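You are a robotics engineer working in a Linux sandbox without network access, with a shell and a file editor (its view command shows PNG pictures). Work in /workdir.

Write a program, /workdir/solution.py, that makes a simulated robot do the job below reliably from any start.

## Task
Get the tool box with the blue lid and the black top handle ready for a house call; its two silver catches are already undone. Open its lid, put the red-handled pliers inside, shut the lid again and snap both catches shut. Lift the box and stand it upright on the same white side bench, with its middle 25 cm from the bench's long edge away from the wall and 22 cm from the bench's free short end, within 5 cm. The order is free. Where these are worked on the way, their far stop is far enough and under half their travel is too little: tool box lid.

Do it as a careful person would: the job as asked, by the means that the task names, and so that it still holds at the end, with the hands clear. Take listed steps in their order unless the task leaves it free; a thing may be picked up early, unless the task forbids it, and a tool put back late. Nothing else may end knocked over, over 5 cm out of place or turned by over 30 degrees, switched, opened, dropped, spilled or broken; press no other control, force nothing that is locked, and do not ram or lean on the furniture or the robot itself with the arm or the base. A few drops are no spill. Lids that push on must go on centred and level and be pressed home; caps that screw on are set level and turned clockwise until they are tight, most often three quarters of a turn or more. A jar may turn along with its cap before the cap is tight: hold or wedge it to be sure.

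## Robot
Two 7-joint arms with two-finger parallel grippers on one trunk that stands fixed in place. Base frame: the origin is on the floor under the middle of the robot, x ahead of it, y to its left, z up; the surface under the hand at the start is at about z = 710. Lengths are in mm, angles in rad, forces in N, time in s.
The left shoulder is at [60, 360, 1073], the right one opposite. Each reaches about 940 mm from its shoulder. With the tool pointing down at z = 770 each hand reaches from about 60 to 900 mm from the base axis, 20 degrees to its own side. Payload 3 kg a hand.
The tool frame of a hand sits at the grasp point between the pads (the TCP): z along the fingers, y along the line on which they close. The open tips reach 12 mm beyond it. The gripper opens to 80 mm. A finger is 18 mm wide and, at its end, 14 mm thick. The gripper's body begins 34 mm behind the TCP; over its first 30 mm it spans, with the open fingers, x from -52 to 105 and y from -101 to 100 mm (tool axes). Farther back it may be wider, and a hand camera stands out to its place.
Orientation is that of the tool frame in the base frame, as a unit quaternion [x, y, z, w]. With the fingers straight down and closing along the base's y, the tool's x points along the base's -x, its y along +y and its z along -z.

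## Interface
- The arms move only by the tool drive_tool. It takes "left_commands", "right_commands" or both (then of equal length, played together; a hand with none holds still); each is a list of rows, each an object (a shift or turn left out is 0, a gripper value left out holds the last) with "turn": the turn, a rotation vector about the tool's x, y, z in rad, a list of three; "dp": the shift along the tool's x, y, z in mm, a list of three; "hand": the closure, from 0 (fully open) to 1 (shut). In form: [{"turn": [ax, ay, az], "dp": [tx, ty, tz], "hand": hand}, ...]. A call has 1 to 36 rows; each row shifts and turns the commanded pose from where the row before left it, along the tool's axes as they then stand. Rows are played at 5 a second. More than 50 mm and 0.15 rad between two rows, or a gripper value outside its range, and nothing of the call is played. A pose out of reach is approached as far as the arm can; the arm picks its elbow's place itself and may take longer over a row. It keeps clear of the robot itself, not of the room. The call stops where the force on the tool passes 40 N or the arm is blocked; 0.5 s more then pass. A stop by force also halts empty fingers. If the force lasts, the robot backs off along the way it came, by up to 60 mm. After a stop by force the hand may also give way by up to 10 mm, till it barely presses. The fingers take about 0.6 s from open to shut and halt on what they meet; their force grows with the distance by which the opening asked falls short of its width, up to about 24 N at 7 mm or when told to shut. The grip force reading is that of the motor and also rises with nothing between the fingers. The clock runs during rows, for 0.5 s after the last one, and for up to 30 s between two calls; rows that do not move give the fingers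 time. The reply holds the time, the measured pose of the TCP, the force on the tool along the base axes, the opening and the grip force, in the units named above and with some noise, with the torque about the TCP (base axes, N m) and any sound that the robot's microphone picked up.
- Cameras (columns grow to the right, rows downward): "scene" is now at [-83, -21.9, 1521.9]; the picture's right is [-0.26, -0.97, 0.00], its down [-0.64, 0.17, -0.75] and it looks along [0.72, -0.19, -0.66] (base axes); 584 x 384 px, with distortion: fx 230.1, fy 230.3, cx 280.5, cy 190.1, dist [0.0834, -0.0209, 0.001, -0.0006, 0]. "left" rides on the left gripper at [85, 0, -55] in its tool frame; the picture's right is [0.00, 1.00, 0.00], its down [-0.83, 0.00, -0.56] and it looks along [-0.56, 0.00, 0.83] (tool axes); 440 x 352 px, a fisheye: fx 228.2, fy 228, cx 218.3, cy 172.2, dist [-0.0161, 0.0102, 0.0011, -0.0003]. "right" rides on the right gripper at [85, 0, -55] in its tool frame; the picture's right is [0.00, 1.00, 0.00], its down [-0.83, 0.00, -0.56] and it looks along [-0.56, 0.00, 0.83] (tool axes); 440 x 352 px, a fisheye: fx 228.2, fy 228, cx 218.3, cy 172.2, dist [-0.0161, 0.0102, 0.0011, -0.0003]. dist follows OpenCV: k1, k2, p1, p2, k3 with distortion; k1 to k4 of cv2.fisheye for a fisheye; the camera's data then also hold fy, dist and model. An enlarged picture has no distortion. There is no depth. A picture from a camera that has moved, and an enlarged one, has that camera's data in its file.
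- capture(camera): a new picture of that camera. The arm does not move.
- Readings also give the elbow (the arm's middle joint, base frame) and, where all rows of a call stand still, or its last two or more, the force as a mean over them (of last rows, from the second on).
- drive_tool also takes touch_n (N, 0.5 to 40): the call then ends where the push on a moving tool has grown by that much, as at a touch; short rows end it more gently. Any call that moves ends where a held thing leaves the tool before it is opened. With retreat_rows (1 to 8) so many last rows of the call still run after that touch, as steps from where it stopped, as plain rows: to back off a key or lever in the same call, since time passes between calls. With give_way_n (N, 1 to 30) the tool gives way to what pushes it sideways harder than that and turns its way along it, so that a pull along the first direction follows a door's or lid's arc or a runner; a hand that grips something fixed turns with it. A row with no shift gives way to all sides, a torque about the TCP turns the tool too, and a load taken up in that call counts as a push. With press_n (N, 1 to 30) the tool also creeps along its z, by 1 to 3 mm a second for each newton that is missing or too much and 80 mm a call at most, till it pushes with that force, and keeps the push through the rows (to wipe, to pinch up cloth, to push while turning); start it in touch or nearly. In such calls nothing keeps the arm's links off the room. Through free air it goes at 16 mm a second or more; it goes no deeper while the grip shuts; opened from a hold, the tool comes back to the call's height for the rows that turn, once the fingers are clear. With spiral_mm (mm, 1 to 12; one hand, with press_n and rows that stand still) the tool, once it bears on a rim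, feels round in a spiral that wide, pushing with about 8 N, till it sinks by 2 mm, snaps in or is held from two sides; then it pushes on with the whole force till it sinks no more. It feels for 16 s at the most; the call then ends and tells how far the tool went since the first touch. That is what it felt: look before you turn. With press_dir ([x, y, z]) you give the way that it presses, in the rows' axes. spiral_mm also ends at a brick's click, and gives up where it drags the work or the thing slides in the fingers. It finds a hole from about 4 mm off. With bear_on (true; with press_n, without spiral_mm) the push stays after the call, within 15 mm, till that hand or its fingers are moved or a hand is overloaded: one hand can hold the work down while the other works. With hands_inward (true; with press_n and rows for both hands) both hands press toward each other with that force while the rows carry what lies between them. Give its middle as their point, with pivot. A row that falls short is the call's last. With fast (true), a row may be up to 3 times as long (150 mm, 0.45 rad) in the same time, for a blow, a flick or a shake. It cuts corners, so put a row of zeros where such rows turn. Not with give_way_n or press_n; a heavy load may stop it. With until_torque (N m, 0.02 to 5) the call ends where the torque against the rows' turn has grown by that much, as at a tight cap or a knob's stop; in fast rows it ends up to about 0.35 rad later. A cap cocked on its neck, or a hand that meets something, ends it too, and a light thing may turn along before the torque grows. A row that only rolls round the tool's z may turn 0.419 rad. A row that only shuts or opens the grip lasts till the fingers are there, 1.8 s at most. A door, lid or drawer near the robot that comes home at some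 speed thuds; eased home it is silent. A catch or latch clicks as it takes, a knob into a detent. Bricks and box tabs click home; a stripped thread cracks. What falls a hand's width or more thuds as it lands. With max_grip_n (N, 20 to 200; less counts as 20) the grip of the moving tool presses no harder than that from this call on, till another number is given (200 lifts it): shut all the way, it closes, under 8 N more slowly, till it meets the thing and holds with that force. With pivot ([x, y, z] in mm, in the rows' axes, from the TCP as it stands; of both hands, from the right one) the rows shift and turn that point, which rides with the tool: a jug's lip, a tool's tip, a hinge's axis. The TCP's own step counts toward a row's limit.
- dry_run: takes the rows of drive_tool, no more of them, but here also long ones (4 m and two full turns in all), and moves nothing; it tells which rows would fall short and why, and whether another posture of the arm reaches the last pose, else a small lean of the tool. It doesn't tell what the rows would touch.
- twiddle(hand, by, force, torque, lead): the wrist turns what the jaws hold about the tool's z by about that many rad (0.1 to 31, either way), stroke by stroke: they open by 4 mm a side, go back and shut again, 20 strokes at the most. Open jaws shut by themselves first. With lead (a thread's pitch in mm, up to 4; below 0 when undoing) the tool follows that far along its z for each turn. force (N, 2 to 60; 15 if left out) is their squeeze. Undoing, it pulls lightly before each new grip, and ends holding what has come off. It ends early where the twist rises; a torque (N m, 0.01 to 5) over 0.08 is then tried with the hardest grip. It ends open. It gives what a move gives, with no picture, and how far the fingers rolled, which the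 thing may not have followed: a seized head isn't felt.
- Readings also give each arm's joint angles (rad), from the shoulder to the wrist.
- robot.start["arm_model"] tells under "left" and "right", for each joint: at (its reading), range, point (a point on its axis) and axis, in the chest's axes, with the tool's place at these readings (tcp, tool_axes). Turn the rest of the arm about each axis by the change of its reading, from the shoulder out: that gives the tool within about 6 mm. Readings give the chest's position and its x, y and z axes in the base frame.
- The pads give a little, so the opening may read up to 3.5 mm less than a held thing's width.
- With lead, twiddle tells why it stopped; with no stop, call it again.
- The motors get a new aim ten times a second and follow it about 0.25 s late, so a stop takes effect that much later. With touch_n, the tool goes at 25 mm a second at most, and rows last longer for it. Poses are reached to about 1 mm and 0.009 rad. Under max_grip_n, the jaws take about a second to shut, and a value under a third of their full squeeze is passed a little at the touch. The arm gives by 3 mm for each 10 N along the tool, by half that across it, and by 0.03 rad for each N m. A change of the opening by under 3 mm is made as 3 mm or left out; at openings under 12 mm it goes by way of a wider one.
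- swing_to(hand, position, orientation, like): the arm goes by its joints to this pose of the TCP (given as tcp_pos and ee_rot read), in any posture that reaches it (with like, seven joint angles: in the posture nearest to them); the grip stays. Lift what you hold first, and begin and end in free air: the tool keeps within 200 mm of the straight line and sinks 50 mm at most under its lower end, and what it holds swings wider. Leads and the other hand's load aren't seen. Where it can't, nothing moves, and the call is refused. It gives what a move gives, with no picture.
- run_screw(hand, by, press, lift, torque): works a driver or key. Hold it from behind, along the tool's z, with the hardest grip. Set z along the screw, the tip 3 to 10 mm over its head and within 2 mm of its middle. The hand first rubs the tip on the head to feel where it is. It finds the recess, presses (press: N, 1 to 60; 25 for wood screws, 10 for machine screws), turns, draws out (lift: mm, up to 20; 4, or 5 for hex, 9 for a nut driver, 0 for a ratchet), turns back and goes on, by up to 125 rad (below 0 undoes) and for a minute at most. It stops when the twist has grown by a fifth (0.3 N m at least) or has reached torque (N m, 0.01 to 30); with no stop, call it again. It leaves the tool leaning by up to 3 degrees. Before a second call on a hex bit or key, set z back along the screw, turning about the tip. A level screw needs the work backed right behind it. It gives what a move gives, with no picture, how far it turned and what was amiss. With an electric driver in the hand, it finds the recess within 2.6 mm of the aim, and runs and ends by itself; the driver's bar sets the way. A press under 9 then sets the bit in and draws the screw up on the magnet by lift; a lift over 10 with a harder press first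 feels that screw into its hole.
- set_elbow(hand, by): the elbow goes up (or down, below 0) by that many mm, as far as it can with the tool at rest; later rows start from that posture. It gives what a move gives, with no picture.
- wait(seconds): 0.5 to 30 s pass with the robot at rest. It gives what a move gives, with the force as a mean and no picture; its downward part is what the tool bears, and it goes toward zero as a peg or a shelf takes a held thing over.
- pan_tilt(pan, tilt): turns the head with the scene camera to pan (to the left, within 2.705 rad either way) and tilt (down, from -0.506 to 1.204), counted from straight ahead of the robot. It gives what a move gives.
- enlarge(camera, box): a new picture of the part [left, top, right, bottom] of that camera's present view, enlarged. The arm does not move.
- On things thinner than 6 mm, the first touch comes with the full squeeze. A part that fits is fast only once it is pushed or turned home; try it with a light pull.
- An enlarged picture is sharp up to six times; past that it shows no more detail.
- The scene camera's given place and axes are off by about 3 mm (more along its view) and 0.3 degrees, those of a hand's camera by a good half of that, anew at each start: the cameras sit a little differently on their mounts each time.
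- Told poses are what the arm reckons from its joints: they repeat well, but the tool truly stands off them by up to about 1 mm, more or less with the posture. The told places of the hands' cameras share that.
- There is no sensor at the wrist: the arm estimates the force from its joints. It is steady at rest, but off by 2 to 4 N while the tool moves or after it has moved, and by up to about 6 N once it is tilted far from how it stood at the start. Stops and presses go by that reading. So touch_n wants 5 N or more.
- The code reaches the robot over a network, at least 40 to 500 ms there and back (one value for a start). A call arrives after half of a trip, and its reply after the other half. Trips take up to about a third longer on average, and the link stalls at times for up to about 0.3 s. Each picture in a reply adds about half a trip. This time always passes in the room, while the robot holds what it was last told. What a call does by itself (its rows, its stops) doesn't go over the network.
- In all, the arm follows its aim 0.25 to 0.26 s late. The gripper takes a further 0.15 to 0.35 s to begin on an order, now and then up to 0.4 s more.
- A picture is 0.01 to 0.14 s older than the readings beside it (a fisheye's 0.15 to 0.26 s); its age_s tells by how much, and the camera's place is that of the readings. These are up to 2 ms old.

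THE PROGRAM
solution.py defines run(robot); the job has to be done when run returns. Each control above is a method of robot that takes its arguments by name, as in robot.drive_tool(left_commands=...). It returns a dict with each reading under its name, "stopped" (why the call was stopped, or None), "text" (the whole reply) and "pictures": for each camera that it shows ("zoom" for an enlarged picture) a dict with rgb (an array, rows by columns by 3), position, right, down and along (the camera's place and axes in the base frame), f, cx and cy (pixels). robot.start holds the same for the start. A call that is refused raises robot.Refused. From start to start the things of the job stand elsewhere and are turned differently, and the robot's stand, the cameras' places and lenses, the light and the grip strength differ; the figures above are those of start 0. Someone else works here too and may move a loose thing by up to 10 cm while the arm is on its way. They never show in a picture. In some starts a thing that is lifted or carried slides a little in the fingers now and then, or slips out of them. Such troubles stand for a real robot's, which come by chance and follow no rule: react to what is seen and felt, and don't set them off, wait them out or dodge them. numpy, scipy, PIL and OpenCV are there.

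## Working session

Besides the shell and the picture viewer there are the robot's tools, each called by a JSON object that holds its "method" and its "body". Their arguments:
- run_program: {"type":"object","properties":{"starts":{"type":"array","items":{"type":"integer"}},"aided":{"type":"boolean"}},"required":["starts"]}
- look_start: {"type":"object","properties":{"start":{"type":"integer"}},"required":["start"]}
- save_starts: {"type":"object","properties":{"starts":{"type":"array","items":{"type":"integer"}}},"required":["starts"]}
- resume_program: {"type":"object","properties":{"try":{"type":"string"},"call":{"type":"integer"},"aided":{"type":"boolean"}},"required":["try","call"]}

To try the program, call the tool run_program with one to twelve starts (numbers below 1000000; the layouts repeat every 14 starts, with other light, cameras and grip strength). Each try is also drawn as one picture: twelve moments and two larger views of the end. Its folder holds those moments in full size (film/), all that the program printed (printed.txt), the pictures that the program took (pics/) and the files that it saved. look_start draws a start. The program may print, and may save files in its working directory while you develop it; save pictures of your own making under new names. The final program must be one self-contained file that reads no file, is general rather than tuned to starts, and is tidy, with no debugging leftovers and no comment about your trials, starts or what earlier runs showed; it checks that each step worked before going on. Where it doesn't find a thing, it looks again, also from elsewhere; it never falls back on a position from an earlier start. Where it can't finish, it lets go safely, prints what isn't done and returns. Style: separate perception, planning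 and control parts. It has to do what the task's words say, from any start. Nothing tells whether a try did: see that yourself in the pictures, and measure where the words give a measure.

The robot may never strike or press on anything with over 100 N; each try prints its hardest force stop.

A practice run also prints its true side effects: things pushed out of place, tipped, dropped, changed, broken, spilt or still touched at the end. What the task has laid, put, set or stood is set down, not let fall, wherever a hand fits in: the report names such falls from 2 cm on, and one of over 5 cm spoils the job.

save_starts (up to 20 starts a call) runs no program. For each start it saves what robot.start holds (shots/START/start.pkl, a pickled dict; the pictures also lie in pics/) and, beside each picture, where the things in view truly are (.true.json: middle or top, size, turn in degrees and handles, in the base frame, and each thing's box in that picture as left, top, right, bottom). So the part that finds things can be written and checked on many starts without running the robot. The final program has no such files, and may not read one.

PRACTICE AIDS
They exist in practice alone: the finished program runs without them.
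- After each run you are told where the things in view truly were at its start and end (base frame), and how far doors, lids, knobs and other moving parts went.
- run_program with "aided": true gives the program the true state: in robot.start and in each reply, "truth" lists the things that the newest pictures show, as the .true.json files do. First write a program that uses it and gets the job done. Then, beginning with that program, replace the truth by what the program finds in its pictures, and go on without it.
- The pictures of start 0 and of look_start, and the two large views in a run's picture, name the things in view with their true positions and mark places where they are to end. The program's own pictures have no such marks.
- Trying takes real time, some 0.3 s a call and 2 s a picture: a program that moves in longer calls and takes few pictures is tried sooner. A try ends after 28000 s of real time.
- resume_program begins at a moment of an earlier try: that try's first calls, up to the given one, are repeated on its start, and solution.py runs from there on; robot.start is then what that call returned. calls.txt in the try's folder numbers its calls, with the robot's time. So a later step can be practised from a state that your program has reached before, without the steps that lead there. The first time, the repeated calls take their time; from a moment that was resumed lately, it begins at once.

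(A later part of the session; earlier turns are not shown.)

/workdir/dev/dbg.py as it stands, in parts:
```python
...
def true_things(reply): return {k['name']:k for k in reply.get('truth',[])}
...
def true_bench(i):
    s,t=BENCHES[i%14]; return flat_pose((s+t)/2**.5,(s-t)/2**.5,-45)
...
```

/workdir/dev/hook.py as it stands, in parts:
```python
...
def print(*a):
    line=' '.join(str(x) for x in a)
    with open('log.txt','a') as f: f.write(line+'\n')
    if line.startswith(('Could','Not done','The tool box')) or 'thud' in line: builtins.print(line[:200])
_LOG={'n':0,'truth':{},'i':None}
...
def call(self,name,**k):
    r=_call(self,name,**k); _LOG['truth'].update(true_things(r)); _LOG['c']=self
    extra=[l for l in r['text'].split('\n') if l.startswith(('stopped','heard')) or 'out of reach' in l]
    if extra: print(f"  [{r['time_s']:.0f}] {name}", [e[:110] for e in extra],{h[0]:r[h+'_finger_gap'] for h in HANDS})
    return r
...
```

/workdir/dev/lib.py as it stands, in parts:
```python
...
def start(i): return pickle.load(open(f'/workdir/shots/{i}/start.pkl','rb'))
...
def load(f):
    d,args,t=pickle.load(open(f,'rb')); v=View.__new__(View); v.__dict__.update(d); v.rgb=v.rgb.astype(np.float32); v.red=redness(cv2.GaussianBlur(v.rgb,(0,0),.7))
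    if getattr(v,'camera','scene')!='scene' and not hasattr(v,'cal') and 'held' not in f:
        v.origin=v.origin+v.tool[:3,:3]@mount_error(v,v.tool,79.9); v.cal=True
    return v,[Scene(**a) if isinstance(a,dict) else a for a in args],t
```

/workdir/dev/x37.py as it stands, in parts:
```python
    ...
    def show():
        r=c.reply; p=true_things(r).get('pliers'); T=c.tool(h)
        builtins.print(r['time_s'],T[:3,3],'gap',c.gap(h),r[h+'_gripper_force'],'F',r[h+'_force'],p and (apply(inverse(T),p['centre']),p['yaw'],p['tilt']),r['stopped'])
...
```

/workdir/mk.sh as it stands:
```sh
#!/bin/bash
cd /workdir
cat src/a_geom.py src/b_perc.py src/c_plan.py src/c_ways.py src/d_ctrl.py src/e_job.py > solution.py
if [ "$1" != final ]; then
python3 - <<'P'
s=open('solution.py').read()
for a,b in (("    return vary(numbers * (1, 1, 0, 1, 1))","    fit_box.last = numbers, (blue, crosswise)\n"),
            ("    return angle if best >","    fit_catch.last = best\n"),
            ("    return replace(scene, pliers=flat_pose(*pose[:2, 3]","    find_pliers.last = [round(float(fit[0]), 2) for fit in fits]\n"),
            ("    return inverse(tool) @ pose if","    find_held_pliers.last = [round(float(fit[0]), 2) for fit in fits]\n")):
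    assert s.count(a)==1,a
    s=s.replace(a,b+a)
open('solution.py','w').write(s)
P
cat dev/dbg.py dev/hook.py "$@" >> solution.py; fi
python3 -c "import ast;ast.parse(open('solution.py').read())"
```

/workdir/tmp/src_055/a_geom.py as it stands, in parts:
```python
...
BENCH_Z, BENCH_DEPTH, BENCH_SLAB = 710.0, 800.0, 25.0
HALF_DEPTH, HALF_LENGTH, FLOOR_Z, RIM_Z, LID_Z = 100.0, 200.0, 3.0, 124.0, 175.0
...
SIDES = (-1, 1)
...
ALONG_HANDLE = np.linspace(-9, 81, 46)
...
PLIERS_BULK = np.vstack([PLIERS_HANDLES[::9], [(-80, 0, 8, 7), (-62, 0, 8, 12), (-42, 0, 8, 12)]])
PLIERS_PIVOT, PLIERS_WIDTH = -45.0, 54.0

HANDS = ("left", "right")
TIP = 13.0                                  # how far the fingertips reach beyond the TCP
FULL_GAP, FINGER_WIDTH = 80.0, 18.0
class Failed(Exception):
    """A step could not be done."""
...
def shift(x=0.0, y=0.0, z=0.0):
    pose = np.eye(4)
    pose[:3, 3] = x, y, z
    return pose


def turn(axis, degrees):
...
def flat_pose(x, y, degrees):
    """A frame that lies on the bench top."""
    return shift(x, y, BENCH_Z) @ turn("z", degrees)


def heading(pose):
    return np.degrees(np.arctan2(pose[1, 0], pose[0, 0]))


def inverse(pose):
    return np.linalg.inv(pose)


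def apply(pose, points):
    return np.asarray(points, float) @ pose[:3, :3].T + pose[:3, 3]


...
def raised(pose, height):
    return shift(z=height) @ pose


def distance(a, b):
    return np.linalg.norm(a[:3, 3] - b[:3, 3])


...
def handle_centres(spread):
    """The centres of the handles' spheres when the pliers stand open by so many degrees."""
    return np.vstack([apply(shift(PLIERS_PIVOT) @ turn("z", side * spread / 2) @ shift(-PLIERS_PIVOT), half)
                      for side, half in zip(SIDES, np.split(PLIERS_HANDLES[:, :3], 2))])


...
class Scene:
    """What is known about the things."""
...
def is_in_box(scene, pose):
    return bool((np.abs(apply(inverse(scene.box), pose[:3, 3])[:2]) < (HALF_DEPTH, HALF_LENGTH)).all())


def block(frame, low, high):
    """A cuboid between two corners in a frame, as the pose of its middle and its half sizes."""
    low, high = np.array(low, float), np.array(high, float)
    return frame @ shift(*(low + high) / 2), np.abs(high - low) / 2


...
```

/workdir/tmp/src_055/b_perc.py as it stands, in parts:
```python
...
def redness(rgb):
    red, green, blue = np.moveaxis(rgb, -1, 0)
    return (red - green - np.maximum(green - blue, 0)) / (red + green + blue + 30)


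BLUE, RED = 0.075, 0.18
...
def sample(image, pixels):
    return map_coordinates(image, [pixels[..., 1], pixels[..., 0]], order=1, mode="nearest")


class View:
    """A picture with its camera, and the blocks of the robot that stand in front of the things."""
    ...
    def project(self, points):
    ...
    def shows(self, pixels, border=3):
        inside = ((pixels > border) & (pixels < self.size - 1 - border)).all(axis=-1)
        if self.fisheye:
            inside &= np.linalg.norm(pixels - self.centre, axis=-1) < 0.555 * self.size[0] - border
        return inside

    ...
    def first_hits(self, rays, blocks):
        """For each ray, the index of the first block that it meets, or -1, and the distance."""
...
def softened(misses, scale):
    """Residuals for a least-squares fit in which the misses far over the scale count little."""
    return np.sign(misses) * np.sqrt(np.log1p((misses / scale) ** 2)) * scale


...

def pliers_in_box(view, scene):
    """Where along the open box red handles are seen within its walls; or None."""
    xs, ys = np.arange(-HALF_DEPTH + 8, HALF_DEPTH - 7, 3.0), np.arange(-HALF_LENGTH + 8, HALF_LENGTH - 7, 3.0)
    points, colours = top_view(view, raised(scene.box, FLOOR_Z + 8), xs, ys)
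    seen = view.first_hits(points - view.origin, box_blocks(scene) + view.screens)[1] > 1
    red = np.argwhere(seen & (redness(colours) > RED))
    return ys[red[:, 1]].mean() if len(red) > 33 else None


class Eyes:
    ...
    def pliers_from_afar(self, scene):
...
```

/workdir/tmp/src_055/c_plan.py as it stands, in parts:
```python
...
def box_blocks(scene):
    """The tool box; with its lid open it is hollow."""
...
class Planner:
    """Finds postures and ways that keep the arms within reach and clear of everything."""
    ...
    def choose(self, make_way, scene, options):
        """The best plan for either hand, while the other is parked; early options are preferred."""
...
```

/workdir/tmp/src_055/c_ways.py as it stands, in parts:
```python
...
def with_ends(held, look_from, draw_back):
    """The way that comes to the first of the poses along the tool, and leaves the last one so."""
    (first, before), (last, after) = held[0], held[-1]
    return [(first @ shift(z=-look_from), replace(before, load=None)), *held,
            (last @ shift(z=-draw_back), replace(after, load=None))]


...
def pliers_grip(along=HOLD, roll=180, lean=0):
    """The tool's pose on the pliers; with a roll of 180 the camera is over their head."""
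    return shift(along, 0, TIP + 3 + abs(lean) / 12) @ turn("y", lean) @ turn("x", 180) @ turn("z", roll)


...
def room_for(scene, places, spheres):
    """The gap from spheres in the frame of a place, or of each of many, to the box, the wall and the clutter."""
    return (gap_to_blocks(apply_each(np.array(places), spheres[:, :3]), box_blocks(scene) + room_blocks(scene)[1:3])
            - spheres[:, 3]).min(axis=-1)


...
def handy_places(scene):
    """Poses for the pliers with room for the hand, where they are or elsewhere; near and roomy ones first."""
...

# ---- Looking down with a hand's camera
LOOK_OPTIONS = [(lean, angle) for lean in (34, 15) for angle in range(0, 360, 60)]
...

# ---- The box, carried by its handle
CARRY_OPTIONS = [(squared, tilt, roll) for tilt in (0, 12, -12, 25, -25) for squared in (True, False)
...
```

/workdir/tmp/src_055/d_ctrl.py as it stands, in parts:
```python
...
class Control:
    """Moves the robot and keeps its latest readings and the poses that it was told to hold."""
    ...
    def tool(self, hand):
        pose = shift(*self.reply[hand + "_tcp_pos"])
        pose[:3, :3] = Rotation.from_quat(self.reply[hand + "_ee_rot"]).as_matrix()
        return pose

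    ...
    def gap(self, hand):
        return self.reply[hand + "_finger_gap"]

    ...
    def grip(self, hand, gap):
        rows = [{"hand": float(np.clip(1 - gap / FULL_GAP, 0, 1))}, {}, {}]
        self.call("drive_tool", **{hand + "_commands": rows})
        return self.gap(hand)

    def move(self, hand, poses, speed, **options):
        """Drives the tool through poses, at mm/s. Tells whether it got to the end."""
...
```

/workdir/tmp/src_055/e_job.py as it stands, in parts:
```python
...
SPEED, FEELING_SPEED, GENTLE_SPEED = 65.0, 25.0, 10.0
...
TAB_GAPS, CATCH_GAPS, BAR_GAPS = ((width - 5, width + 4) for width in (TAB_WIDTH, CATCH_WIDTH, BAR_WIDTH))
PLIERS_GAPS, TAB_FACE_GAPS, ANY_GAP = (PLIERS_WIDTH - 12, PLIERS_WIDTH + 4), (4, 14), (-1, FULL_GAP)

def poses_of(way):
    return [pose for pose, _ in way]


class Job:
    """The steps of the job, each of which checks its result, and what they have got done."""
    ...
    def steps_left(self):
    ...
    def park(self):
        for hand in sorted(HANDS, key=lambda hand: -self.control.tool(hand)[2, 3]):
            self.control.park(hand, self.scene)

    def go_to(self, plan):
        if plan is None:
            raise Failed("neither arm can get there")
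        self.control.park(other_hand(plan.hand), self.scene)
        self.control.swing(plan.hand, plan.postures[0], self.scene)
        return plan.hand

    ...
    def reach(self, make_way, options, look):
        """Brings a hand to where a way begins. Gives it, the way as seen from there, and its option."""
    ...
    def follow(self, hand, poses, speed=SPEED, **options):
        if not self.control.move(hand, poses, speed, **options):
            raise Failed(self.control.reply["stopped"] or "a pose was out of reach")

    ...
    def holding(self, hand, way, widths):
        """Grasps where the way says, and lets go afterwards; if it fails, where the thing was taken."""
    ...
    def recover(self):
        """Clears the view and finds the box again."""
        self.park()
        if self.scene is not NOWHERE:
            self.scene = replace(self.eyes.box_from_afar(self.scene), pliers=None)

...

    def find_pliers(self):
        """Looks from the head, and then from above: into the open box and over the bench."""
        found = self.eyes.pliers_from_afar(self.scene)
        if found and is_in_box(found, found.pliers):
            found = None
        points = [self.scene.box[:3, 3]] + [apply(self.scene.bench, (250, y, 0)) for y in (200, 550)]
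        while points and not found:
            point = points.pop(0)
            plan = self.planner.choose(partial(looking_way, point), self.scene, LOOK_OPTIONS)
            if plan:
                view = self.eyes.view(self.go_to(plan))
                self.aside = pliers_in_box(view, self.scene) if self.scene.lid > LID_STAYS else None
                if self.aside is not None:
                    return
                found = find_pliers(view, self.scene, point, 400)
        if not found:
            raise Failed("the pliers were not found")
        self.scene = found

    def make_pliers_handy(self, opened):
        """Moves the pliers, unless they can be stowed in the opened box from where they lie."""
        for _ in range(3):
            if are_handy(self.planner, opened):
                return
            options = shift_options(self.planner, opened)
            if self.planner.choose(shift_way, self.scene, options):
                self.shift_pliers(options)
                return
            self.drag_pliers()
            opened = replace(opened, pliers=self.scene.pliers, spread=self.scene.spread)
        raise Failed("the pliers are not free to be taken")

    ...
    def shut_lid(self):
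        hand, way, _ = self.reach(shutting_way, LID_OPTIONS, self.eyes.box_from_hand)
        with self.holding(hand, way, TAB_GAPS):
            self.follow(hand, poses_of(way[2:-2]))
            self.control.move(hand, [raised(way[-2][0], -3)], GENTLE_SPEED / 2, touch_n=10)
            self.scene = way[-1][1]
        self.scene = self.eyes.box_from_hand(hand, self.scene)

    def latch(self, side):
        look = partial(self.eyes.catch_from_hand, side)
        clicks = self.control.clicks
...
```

```bash
cd /workdir && sed -n 1,70p runs/055_start310/calls.txt | tr '\n' ';'; cat > dev/x43.py <<'E'

def run(robot):
    P=Planner(pickle.load(open('/workdir/shots/6/start.pkl','rb'))); c=Control(robot,P); h=min(HANDS,key=c.gap)
    builtins.print(h,c.tool(h)[:3,3],c.gap(h))
    c.grip(h,80)
    r=robot.wait(seconds=2)
    r=robot.capture(camera=h)
    builtins.print(true_things(r).get('pliers'))
E
./mk.sh dev/x43.py
```

```text
1 2.1 s swing_to;2 4.5 s swing_to;3 6.2 s swing_to;4 7.3 s pan_tilt;5 8.4 s wait;6 8.5 s capture;7 8.7 s enlarge;8 10.1 s pan_tilt;9 11.2 s wait;10 11.3 s capture;11 14.1 s pan_tilt;12 15.2 s wait;13 15.3 s capture;14 15.5 s enlarge;15 19.4 s swing_to;16 22.0 s swing_to;17 23.1 s wait;18 23.2 s capture;19 26.9 s drive_tool;20 29.5 s drive_tool;21 31.2 s drive_tool;22 39.0 s drive_tool;23 40.8 s drive_tool;24 42.8 s drive_tool;25 44.6 s drive_tool;26 45.7 s wait;27 45.8 s capture;28 57.8 s swing_to;29 60.3 s swing_to;30 61.4 s wait;31 61.5 s capture;32 64.1 s drive_tool;33 66.5 s drive_tool;34 68.6 s drive_tool;35 76.5 s drive_tool;36 78.1 s drive_tool;37 79.2 s wait;38 79.3 s capture;39 85.5 s drive_tool;40 86.6 s wait;41 86.7 s capture;42 87.6 s drive_tool;43 95.5 s drive_tool;44 97.1 s drive_tool;45 100.2 s drive_tool;46 101.8 s drive_tool;47 106.0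 s drive_tool;48 107.1 s wait;49 107.2 s capture;50 109.6 s swing_to;51 111.9 s swing_to;52 114.1 s swing_to;53 115.2 s wait;54 115.3 s capture;55 118.3 s drive_tool;56 120.7 s drive_tool;57 122.3 s drive_tool;58 130.1 s drive_tool;59 131.3 s drive_tool;60 135.8 s drive_tool;61 137.2 s drive_tool;62 139.0 s drive_tool;63 140.1 s wait;64 140.2 s capture;65 142.2 s swing_to;66 143.3 s wait;67 143.4 s capture;68 147.6 s drive_tool;69 150.2 s drive_tool;70 152.0 s drive_tool;
```

{"method": "resume_program", "body": {"try": "055_start310", "call": 42, "aided": true}}

```text
start 310: the program ran to its end; ended at 92 s after 3 calls; force stops 0; side effects: pliers was dropped, not set down; pliers was let fall 21 cm into its place; picture: runs/059_start310/film.png
truly, at the start (base frame, mm): tool box lid middle [699.0, 102.0, 874.0], turned to -0.0 degrees (shut 0.0, open 105.0); pliers middle [390.0, -222.0, 718.0], turned 75.0 degrees; tool box middle [698.0, 102.0, 771.0], turned -45.0 degrees; left tool box catch middle [529.0, 92.0, 796.0], turned to 90.0 degrees (shut 0.0, open 90.0); right tool box catch middle [687.0, -67.0, 796.0], turned to 90.0 degrees (shut 0.0, open 90.0); white side bench top [566.0, -71.0, 710.0], turned -135.0 degrees
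truly, at the end (base frame, mm): tool box lid middle [820.0, 224.0, 926.0], turned to 105.0 degrees (shut 0.0, open 105.0); pliers middle [702.0, 114.0, 722.0], turned -132.0 degrees; tool box middle [698.0, 103.0, 771.0], turned -45.0 degrees; left tool box catch middle [529.0, 93.0, 796.0], turned to 90.0 degrees (shut 0.0, open 90.0); right tool box catch middle [687.0, -66.0, 796.0], turned to 90.0 degrees (shut 0.0, open 90.0); white side bench top [566.0, -71.0, 710.0], turned -135.0 degrees
truly, parts that move: tool box lid turns from 0 (shut) to 105 (open) degrees: -0 at the start, -0 to 105 on the way, 105 at the end; left tool box catch turns from 0 (shut) to 90 (open) degrees: 90 at the start, 90 to 90 on the way, 90 at the end; right tool box catch turns from 0 (shut) to 90 (open) degrees: 90 at the start, 90 to 90 on the way, 90 at the end
left [722.6 127.3 949.5] 53.3
  [89] drive_tool ['heard: thud'] {'l': 80.0, 'r': 80.0}
{'name': 'pliers', 'centre': [702.0, 114.0, 722.0], 'size': [173.0, 40.0, 16.0], 'yaw': -132.0, 'tilt': 1, 'foot_top_z': [712.0, 731.0], 'handles': [[735.0, 139.0, 721.0]]}
```

```bash
cd /workdir && python3 - <<'E'
p='src/b_perc.py'; s=open(p).read()
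new='''def red_solid(views, scene, spot):
    """The points round a spot on the bench that are red in every view that shows them, and in two at least."""
    points = np.mgrid[-280:280:4, -280:280:4, 2:200:4].reshape(3, -1).T + (*spot[:2], BENCH_Z)
    points = points[sum(sample(view.red, view.project(points)) > RED for view in views) >= 2]
    votes = np.zeros(len(points))
    for view in views:
        pixels = view.project(points)
        hidden = view.first_hits(points - view.origin, box_blocks(scene) + view.screens)[1] < 1
        votes += (view.shows(pixels) & ~hidden) * np.where(sample(view.red, pixels) > RED, 1, -len(views))
    x, y, _ = apply(inverse(scene.bench), points).T
    return points[(votes >= 2) & (np.minimum(x, y) > 0) & (x < scene.free_length)]


def find_fallen_pliers(views, scene, spot):
    """The scene with the pliers near a spot, however they lie or lean; or None."""
    def vary(start, numbers):
        pose = start @ shift(*numbers[:3]) @ turn("x", numbers[3]) @ turn("y", numbers[4]) @ turn("z", numbers[5])
        return pose @ shift(-36, 0, -8), 15 + numbers[6]

    def residuals(numbers, start):
        pose, spread = vary(start, numbers)
        gaps = np.linalg.norm(points[:, None] - apply(pose, handle_centres(spread)[::2]), axis=-1)
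        head = apply(pose, PLIERS_HEAD)[2] - BENCH_Z      # it is heavy, so it lies low if it can
        return np.r_[softened(gaps.min(axis=1), 12), softened(gaps.min(axis=0), 6), numbers[6] / 3,
                     min(head - 8, 0), head / 15]

    points = red_solid(views, scene, spot)
    if len(points) < 80:
        return None
    points = points[np.linspace(0, len(points) - 1, 80).astype(int)]
    starts = [shift(*np.median(points, axis=0)) @ turn("z", angle) @ turn("y", tilt) @ turn("x", roll)
              for angle, tilt, roll in itertools.product(range(0, 360, 60), (-40, 30), (0, 90))]
    fit, start = min(((least_squares(residuals, np.zeros(7), max_nfev=20, args=(start,)), start) for start in starts),
                     key=lambda pair: pair[0].cost)
    pose, spread = vary(start, fit.x)
    return replace(scene, pliers=pose, spread=spread) if np.median(fit.fun[:80]) < 8 else None


def pliers_in_box(view, scene):'''
s=s.replace("def pliers_in_box(view, scene):",new,1)
open(p,'w').write(s)

p='src/a_geom.py'; s=open(p).read()
s=s.replace("PLIERS_PIVOT, PLIERS_WIDTH = -45.0, 54.0","PLIERS_HEAD, PLIERS_PIVOT, PLIERS_WIDTH = (-68.0, 0.0, 8.0), -45.0, 54.0")
s=s.replace('''def block(frame, low, high):''','''def pliers_height(scene):
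    """How high over the bench the pliers reach."""
    ends = np.vstack([PLIERS_BULK[-3:, :3], handle_centres(scene.spread)])
    return apply(scene.pliers, ends)[:, 2].max() + 8 - BENCH_Z


def block(frame, low, high):''')
open(p,'w').write(s)

p='src/c_ways.py'; s=open(p).read()
a=s.index("# ---- Looking down with a hand's camera"); b=s.index("# ---- The box, carried by its handle")
s=s[:a]+'''# ---- Pliers that lean on something, taken by their highest end and laid on the bench
HANGING = 160.0                             # how far they hang below that hold


def highest_end(scene):
    """A level frame at that end, with x away from the other end, and the opening that fits round it."""
    ends = apply(scene.pliers, [PLIERS_HEAD, *handle_centres(scene.spread)[39::len(ALONG_HANDLE)]])
    highest = ends[:, 2].argmax()
    x, y, _ = ends[highest] - apply(scene.pliers, (PLIERS_PIVOT if highest else 0, 0, 8))
    return shift(*ends[highest]) @ turn("z", np.degrees(np.arctan2(y, x))), 36 if highest else 70


def laying_arc(place, grip, radius):
    """The tool's poses that lay hanging pliers down about their low end."""
    return [place @ shift(-HANGING / 2, 0, TIP + 6) @ turn("y", angle) @ shift(z=radius) @ turn("y", -angle) @ grip
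            for angle in range(0, 91, 15)]


def laying_way(scene, option):
    place, grip = option
    grasp, arc = highest_end(scene)[0] @ grip, laying_arc(place, grip, HANGING)
    over = [raised(pose, BENCH_Z + RIM_Z + HANGING + 40 - pose[2, 3]) for pose in (grasp, arc[0])]
    return with_ends([(pose, scene) for pose in (grasp, *over, *arc)], 90, 90)


def laying_options(scene):
    """Options for laying_way in which the fingertips stay clear of the box."""
    end, opening = highest_end(scene)
    tips = np.array([(x, side * (opening / 2 + 7), TIP - 6, 7) for x in (-3, 3) for side in SIDES])
    grips = [shift(z=rise) @ turn("y", lean) @ turn("x", 180 + tilt) @ turn("z", roll) for rise, tilt, lean, roll
             in itertools.product((-3, 4, 11), (0, -20, 20), (0, 25, -25), (180, 0))]
    grips = [grip for grip in grips if room_for(scene, end @ grip, tips) > 1]
    return list(itertools.product(handy_places(replace(scene, pliers=flat_pose(*end[:2, 3], heading(end))))[1:30:5],
                                  grips[:18]))


# ---- Looking down with a hand's camera, from three places
LOOK_OPTIONS = [(lean, angle) for lean in (34, 15) for angle in range(0, 360, 60)]


def looking_way(point, scene, option):
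    lean, angle = option
    camera = flat_pose(*point[:2], angle) @ turn("x", 180) @ turn("y", lean - 34) @ shift(z=-430)
    return [(camera @ shift(x, y) @ turn("y", 34) @ shift(-85, 0, 55), scene)
            for x, y in ((20, -110), (-130, 0), (20, 110))]


'''+s[b:]
open(p,'w').write(s)

p='src/e_job.py'; s=open(p).read()
a=s.index("    def find_pliers(self):"); b=s.index("    def make_pliers_handy")
s=s[:a]+'''    def pliers_from_above(self, point):
        plan = self.planner.choose(partial(looking_way, point), self.scene, LOOK_OPTIONS)
        if plan is None:
            return None
        hand, views = self.go_to(plan), []
        for pose in poses_of(looking_way(point, self.scene, plan.option)):
            self.follow(hand, [pose])
            views.append(self.eyes.view(hand))
        return find_fallen_pliers(views, self.scene, point)

    def search_pliers(self):
        """Looks down into the box and over the bench, and once more where the pliers show."""
        points = [*apply(self.scene.box, [(40, -110, 0), (40, 110, 0)]),
                  *apply(self.scene.bench, [(250, 180, 0), (250, 550, 0)])]
        for point in points:
            if found := self.pliers_from_above(point):
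                return self.pliers_from_above(found.pliers[:3, 3]) or found
        raise Failed("the pliers were not found")

    def find_pliers(self):
        """Finds them lying on the bench or in the box; if they lean or stick out, lays them down."""
        found = self.eyes.pliers_from_afar(self.scene)
        if found and not is_in_box(found, found.pliers) and room_for(found, found.pliers, PLIERS_BULK) > 5:
            self.scene = found
            return
        found = self.search_pliers()
        if is_in_box(found, found.pliers) and pliers_height(found) < RIM_Z:
            self.aside = apply(inverse(found.box), found.pliers[:3, 3])[1]
        elif pliers_height(found) < 45:
            self.scene = replace(found, pliers=flat_pose(*found.pliers[:2, 3], heading(found.pliers)))
        else:
            self.lay_pliers_down(found)
            self.park()

    def lay_pliers_down(self, found):
        plan = self.planner.choose(laying_way, found, laying_options(found))
        hand = self.go_to(plan)
        way, (place, grip) = laying_way(found, plan.option), plan.option
        self.control.grip(hand, highest_end(found)[1])
        with self.holding(hand, way, PLIERS_END_GAPS):
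            self.follow(hand, [*poses_of(way[2:4]), raised(way[4][0], 10)])
            self.control.move(hand, [raised(way[4][0], -HANGING / 2)], FEELING_SPEED, touch_n=6)
            radius = HANGING + self.control.tool(hand)[2, 3] - way[4][0][2, 3]
            self.control.move(hand, laying_arc(place, grip, radius + 3), FEELING_SPEED, touch_n=20)

'''+s[b:]
s=s.replace('''PLIERS_GAPS, TAB_FACE_GAPS, ANY_GAP = (PLIERS_WIDTH - 12, PLIERS_WIDTH + 4), (4, 14), (-1, FULL_GAP)''',
'''PLIERS_GAPS, PLIERS_END_GAPS = (PLIERS_WIDTH - 12, PLIERS_WIDTH + 4), (6, 40)
TAB_FACE_GAPS, ANY_GAP = (4, 14), (-1, FULL_GAP)''')
s=s.replace('''            self.control.move(hand, [raised(way[-2][0], -3)], GENTLE_SPEED / 2, touch_n=10)
            self.scene = way[-1][1]
''','''            self.control.move(hand, [raised(way[-2][0], -3)], GENTLE_SPEED / 2, touch_n=10)
            if distance(self.control.tool(hand), way[-2][0]) > 8:
                self.aside = None
                raise Failed("something is in the lid's way")
            self.scene = way[-1][1]
''')
open(p,'w').write(s)
E
cat >> dev/hook.py <<'E'

_ffp=find_fallen_pliers
def find_fallen_pliers(views,sc,spot):
    t0=time.time(); r=_ffp(views,sc,spot); t=_LOG['truth'].get('pliers')
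    vs=[{k:(x.astype(np.float16) if k=='rgb' else x) for k,x in v.__dict__.items() if k!='red'} for v in views]
    pickle.dump((vs,sc.__dict__,spot,t),open(f'{views[0].n:02d}_fallen.pkl','wb'))
    builtins.print(f" #{views[0].n} fallen {time.time()-t0:.0f}s", r and (apply(r.pliers,(0,0,8)),'handle',apply(r.pliers,handle_centres(r.spread)[[22,68]]).round().tolist(),'yaw',round(heading(r.pliers)),'tilt',round(np.degrees(np.arcsin(r.pliers[2,0]))),'spread',round(r.spread),'top',round(710+pliers_height(r))),'true',t and [t.get(k) for k in ('centre','handles','yaw','tilt','foot_top_z')])
    return r
E
cat > dev/x44.py <<'E'

def resume_job(robot,i,box,drop=None,until='shut the lid'):
    now=dict(robot.start); robot.start=pickle.load(open(f'/workdir/shots/{i}/start.pkl','rb'))
    job=Job(robot); c=job.control; c.reply.update(now); c.aim={h:c.tool(h) for h in HANDS}
    job.scene=Scene(true_bench(i),510,box,lid=105)
    if drop:
        h=min(HANDS,key=c.gap); x,y,a,z=drop
        c.move(h,[box@shift(x,y,z)@turn('z',a)@pliers_grip()],100); c.grip(h,80); c.call('wait',seconds=1)
    job.recover()
    attempts=Counter()
    while steps := job.steps_left():
        name, step = steps[0]
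        attempts[name] += 1
        builtins.print(f"[{c.reply['time_s']:.0f}]",name)
        if attempts[name] > 4 or name==until: return
        try: step()
        except Failed as failure:
            print(f"Could not {name}: {failure}")
            with suppress(Failed): job.recover()
E
cat > dev/x45.py <<'E'
def run(robot): resume_job(robot,300,flat_pose(744,-9,137),until='snap the left catch')
E
./mk.sh dev/x44.py dev/x45.py
```

```text
(no output)
```

{"method": "save_starts", "body": {"starts": [300,310,303,308,304]}}

```text
shots/300: start.pkl, pics/000_scene.true.json, pics/000_right.true.json, pics/000_left.true.json
shots/310: start.pkl, pics/000_scene.true.json, pics/000_right.true.json, pics/000_left.true.json
shots/303: start.pkl, pics/000_scene.true.json, pics/000_right.true.json, pics/000_left.true.json
shots/308: start.pkl, pics/000_scene.true.json, pics/000_right.true.json, pics/000_left.true.json
shots/304: start.pkl, pics/000_scene.true.json, pics/000_right.true.json, pics/000_left.true.json
```

{"method": "resume_program", "body": {"try": "055_start300", "call": 68, "aided": true}}

```text
start 300: the program ran to its end; ended at 535 s after 271 calls; force stops 1, the hardest at 40 N; side effects: none; picture: runs/061_start300/film.png
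truly, at the start (base frame, mm): tool box lid middle [751.0, -14.0, 874.0], turned to -0.0 degrees (shut 0.0, open 105.0); pliers middle [403.0, -176.0, 718.0], turned -36.0 degrees; tool box middle [751.0, -14.0, 771.0], turned -134.0 degrees; left tool box catch middle [737.0, 155.0, 796.0], turned to 90.0 degrees (shut 0.0, open 90.0); right tool box catch middle [581.0, -6.0, 796.0], turned to 90.0 degrees (shut 0.0, open 90.0); white side bench top [601.0, -35.0, 710.0], turned -135.0 degrees
truly, at the end (base frame, mm): tool box lid middle [868.0, -127.0, 926.0], turned to 105.0 degrees (shut 0.0, open 105.0); pliers middle [605.0, -66.0, 792.0], turned -44.0 degrees; tool box middle [743.0, -9.0, 771.0], turned -134.0 degrees; left tool box catch middle [728.0, 160.0, 796.0], turned to 90.0 degrees (shut 0.0, open 90.0); right tool box catch middle [574.0, -2.0, 796.0], turned to 90.0 degrees (shut 0.0, open 90.0); white side bench top [601.0, -35.0, 710.0], turned -135.0 degrees
truly, parts that move: tool box lid turns from 0 (shut) to 105 (open) degrees: -0 at the start, -0 to 105 on the way, 105 at the end; left tool box catch turns from 0 (shut) to 90 (open) degrees: 90 at the start, 90 to 90 on the way, 90 at the end; right tool box catch turns from 0 (shut) to 90 (open) degrees: 90 at the start, 90 to 90 on the way, 90 at the end
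[142] find the pliers
 #14 fallen 1s (array([620.6, -58.2, 779.1]), 'handle', [[639.0, -25.0, 800.0], [600.0, -65.0, 817.0]], 'yaw', 95, 'tilt', 65, 'spread', 14, 'top', 868) true [[604.0, -69.0, 791.0], [[594.0, -51.0, 826.0]], -38.0, 60, [711.0, 870.0]]
 #17 fallen 1s None true [[604.0, -69.0, 791.0], [[594.0, -51.0, 826.0]], -38.0, 60, [711.0, 870.0]]
Could not find the pliers: the jaws missed their hold
[220] find the pliers
 #33 fallen 1s (array([623.5, -55.5, 777. ]), 'handle', [[604.0, -66.0, 815.0], [643.0, -22.0, 797.0]], 'yaw', 90, 'tilt', 69, 'spread', 16, 'top', 867) true [[607.0, -65.0, 791.0], [[598.0, -46.0, 826.0]], -44.0, 60, [712.0, 870.0]]
 #36 fallen 1s None true [[607.0, -65.0, 791.0], [[598.0, -46.0, 826.0]], -44.0, 60, [712.0, 870.0]]
Could not find the pliers: the jaws missed their hold
[299] find the pliers
 #52 fallen 1s (array([622.8, -54. , 775.7]), 'handle', [[644.0, -21.0, 796.0], [606.0, -64.0, 815.0]], 'yaw', 80, 'tilt', 69, 'spread', 14, 'top', 867) true [[607.0, -65.0, 791.0], [[598.0, -46.0, 826.0]], -44.0, 60, [712.0, 870.0]]
 #55 fallen 1s None true [[607.0, -65.0, 791.0], [[598.0, -46.0, 826.0]], -44.0, 60, [712.0, 870.0]]
Could not find the pliers: the jaws missed their hold
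[376] find the pliers
 #71 fallen 1s None true [[603.0, -68.0, 791.0], [[593.0, -49.0, 827.0]], -41.0, 60, [712.0, 871.0]]
 #74 fallen 1s None true [[603.0, -68.0, 791.0], [[593.0, -49.0, 827.0]], -41.0, 60, [712.0, 871.0]]
 #77 fallen 1s None true [[603.0, -68.0, 791.0], [[593.0, -49.0, 827.0]], -41.0, 60, [712.0, 871.0]]
 #80 fallen 1s (array([636. , -46.9, 777.5]), 'handle', [[637.0, -18.0, 802.0], [642.0, -30.0, 811.0]], 'yaw', 81, 'tilt', 51, 'spread', -17, 'top', 850) true [[603.0, -68.0, 791.0], [[593.0, -49.0, 827.0]], -41.0, 60, [712.0, 871.0]]
 #83 fallen 1s None true [[603.0, -68.0, 791.0], [[593.0, -49.0, 827.0]], -41.0, 60, [712.0, 871.0]]
Could not find the pliers: the fingers met something on the way to their hold
[534] find the pliers
```

```bash
cd /workdir && grep -v "box \[" runs/061_start300/log.txt | head -50; cat > tmp/f1.py <<'E'
exec(open('/workdir/dev/lib.py').read())
def loadf(f):
    vs,sc,spot,t=pickle.load(open(f,'rb')); out=[]
    for d in vs:
        v=View.__new__(View); v.__dict__.update(d); v.rgb=v.rgb.astype(np.float32); v.red=redness(cv2.GaussianBlur(v.rgb,(0,0),.7)); out.append(v)
    return out,Scene(**sc),spot,t
def pics(f):
    vs,sc,spot,t=loadf(f); P=red_solid(vs,sc,spot); r=find_fallen_pliers(vs,sc,spot); ims=[]
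    for v in vs:
        im=v.rgb.clip(0,255).astype(np.uint8).copy()
        for p in v.project(P)[::3]: cv2.circle(im,tuple(np.round(p).astype(int)),0,(0,255,0),-1)
        if r:
            for p in v.project(apply(r.pliers,np.vstack([handle_centres(r.spread)[::5],PLIERS_BULK[-3:,:3]]))): cv2.circle(im,tuple(np.round(p).astype(int)),1,(255,255,0),-1)
        ims.append(im)
    im=np.full((352,440,3),255,np.uint8); Q=apply(inverse(sc.box),P); m=Q.mean(0) if len(Q) else np.zeros(3)
    for k,ax in enumerate((0,1)):
        f2=lambda q:(int(110+220*k+1.3*(q[ax]-m[ax])),int(330-1.3*q[2]))
        for q in Q: cv2.circle(im,f2(q),1,(255,0,0),-1)
        if r:
            for q in apply(inverse(sc.box)@r.pliers,np.vstack([handle_centres(r.spread)[::5],PLIERS_BULK[-3:,:3]])): cv2.circle(im,f2(q),2,(0,0,255),-1)
        if t: 
            for q in apply(inverse(sc.box),[t['centre'],*t['handles']]): cv2.circle(im,f2(q),3,(0,160,0),-1)
    cv2.line(im,(0,330),(440,330),(0,0,0)); cv2.line(im,(0,169),(440,169),(200,200,200))
    return ims+[im]
if __name__=='__main__': show(sum((pics(f) for f in sys.argv[1:]),[]),4)
E
python3 tmp/f1.py runs/061_start300/14_fallen.pkl runs/061_start300/17_fallen.pkl runs/061_start300/74_fallen.pkl
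```

```text
 #4 scene pliers [0.27, 0.28] none None
 #6 scene pliers [0.27, 0.28] none None
 #8 scene pliers [0.25, 0.26] none None
 #10 left pliers [0.17, 0.17] none None
 #11 left pliers [0.13, 0.13] none None
 #13 right pliers [0.33, 0.43] none None
[157] plan left 0.4 [34, 0]
[176] plan left 0.4 [34, 0]
[193] plan left 0.4 []
  gap 0.0 gf 19.5
Could not find the pliers: the jaws missed their hold
 #23 scene pliers [0.26, 0.28] none None
 #25 scene pliers [0.28, 0.25] none None
 #27 scene pliers [0.26, 0.26] none None
 #29 left pliers [0.18, 0.18] none None
 #30 left pliers [0.13, 0.12] none None
 #32 right pliers [0.43, 0.32] none None
[235] plan left 0.4 [34, 0]
[254] plan left 0.4 [34, 0]
[271] plan left 0.6 []
  gap 0.0 gf 22.1
Could not find the pliers: the jaws missed their hold
 #42 scene pliers [0.25, 0.27] none None
 #44 scene pliers [0.27, 0.24] none None
 #46 scene pliers [0.23, 0.27] none None
 #48 left pliers [0.19, 0.18] none None
 #49 left pliers [0.12, 0.13] none None
 #51 right pliers [0.28, 0.43] none None
[314] plan left 0.4 [34, 0]
[332] plan left 0.4 [34, 0]
[349] plan left 0.4 []
  gap 0.0 gf 21.8
Could not find the pliers: the jaws missed their hold
 #61 scene pliers [0.26, 0.25] none None
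 #63 scene pliers [0.26, 0.28] none None
 #65 scene pliers [0.26, 0.24] none None
 #67 left pliers [0.17, 0.16] none None
 #68 left pliers [0.11, 0.13] none None
 #70 right pliers [0.42, 0.31] none None
[391] plan left 0.4 [34, 0]
[410] plan left 0.3 [34, 0]
[427] plan right 0.4 [34, 300]
[452] plan left 0.4 [34, 0]
[476] plan right 0.3 [34, 0]
[499] plan left 0.9 []
  [519] drive_tool ['stopped in row 6 (left hand): the force on the tool changed by as much as was asked; the commanded pose now li'] {'l': 36.3, 'r': 79.8}
  [522] drive_tool ['stopped in row 6 (left hand): the force on the tool passed its limit at 40 N (the readings are from after the '] {'l': 36.3, 'r': 79.8}
Could not find the pliers: the fingers met something on the way to their hold
```

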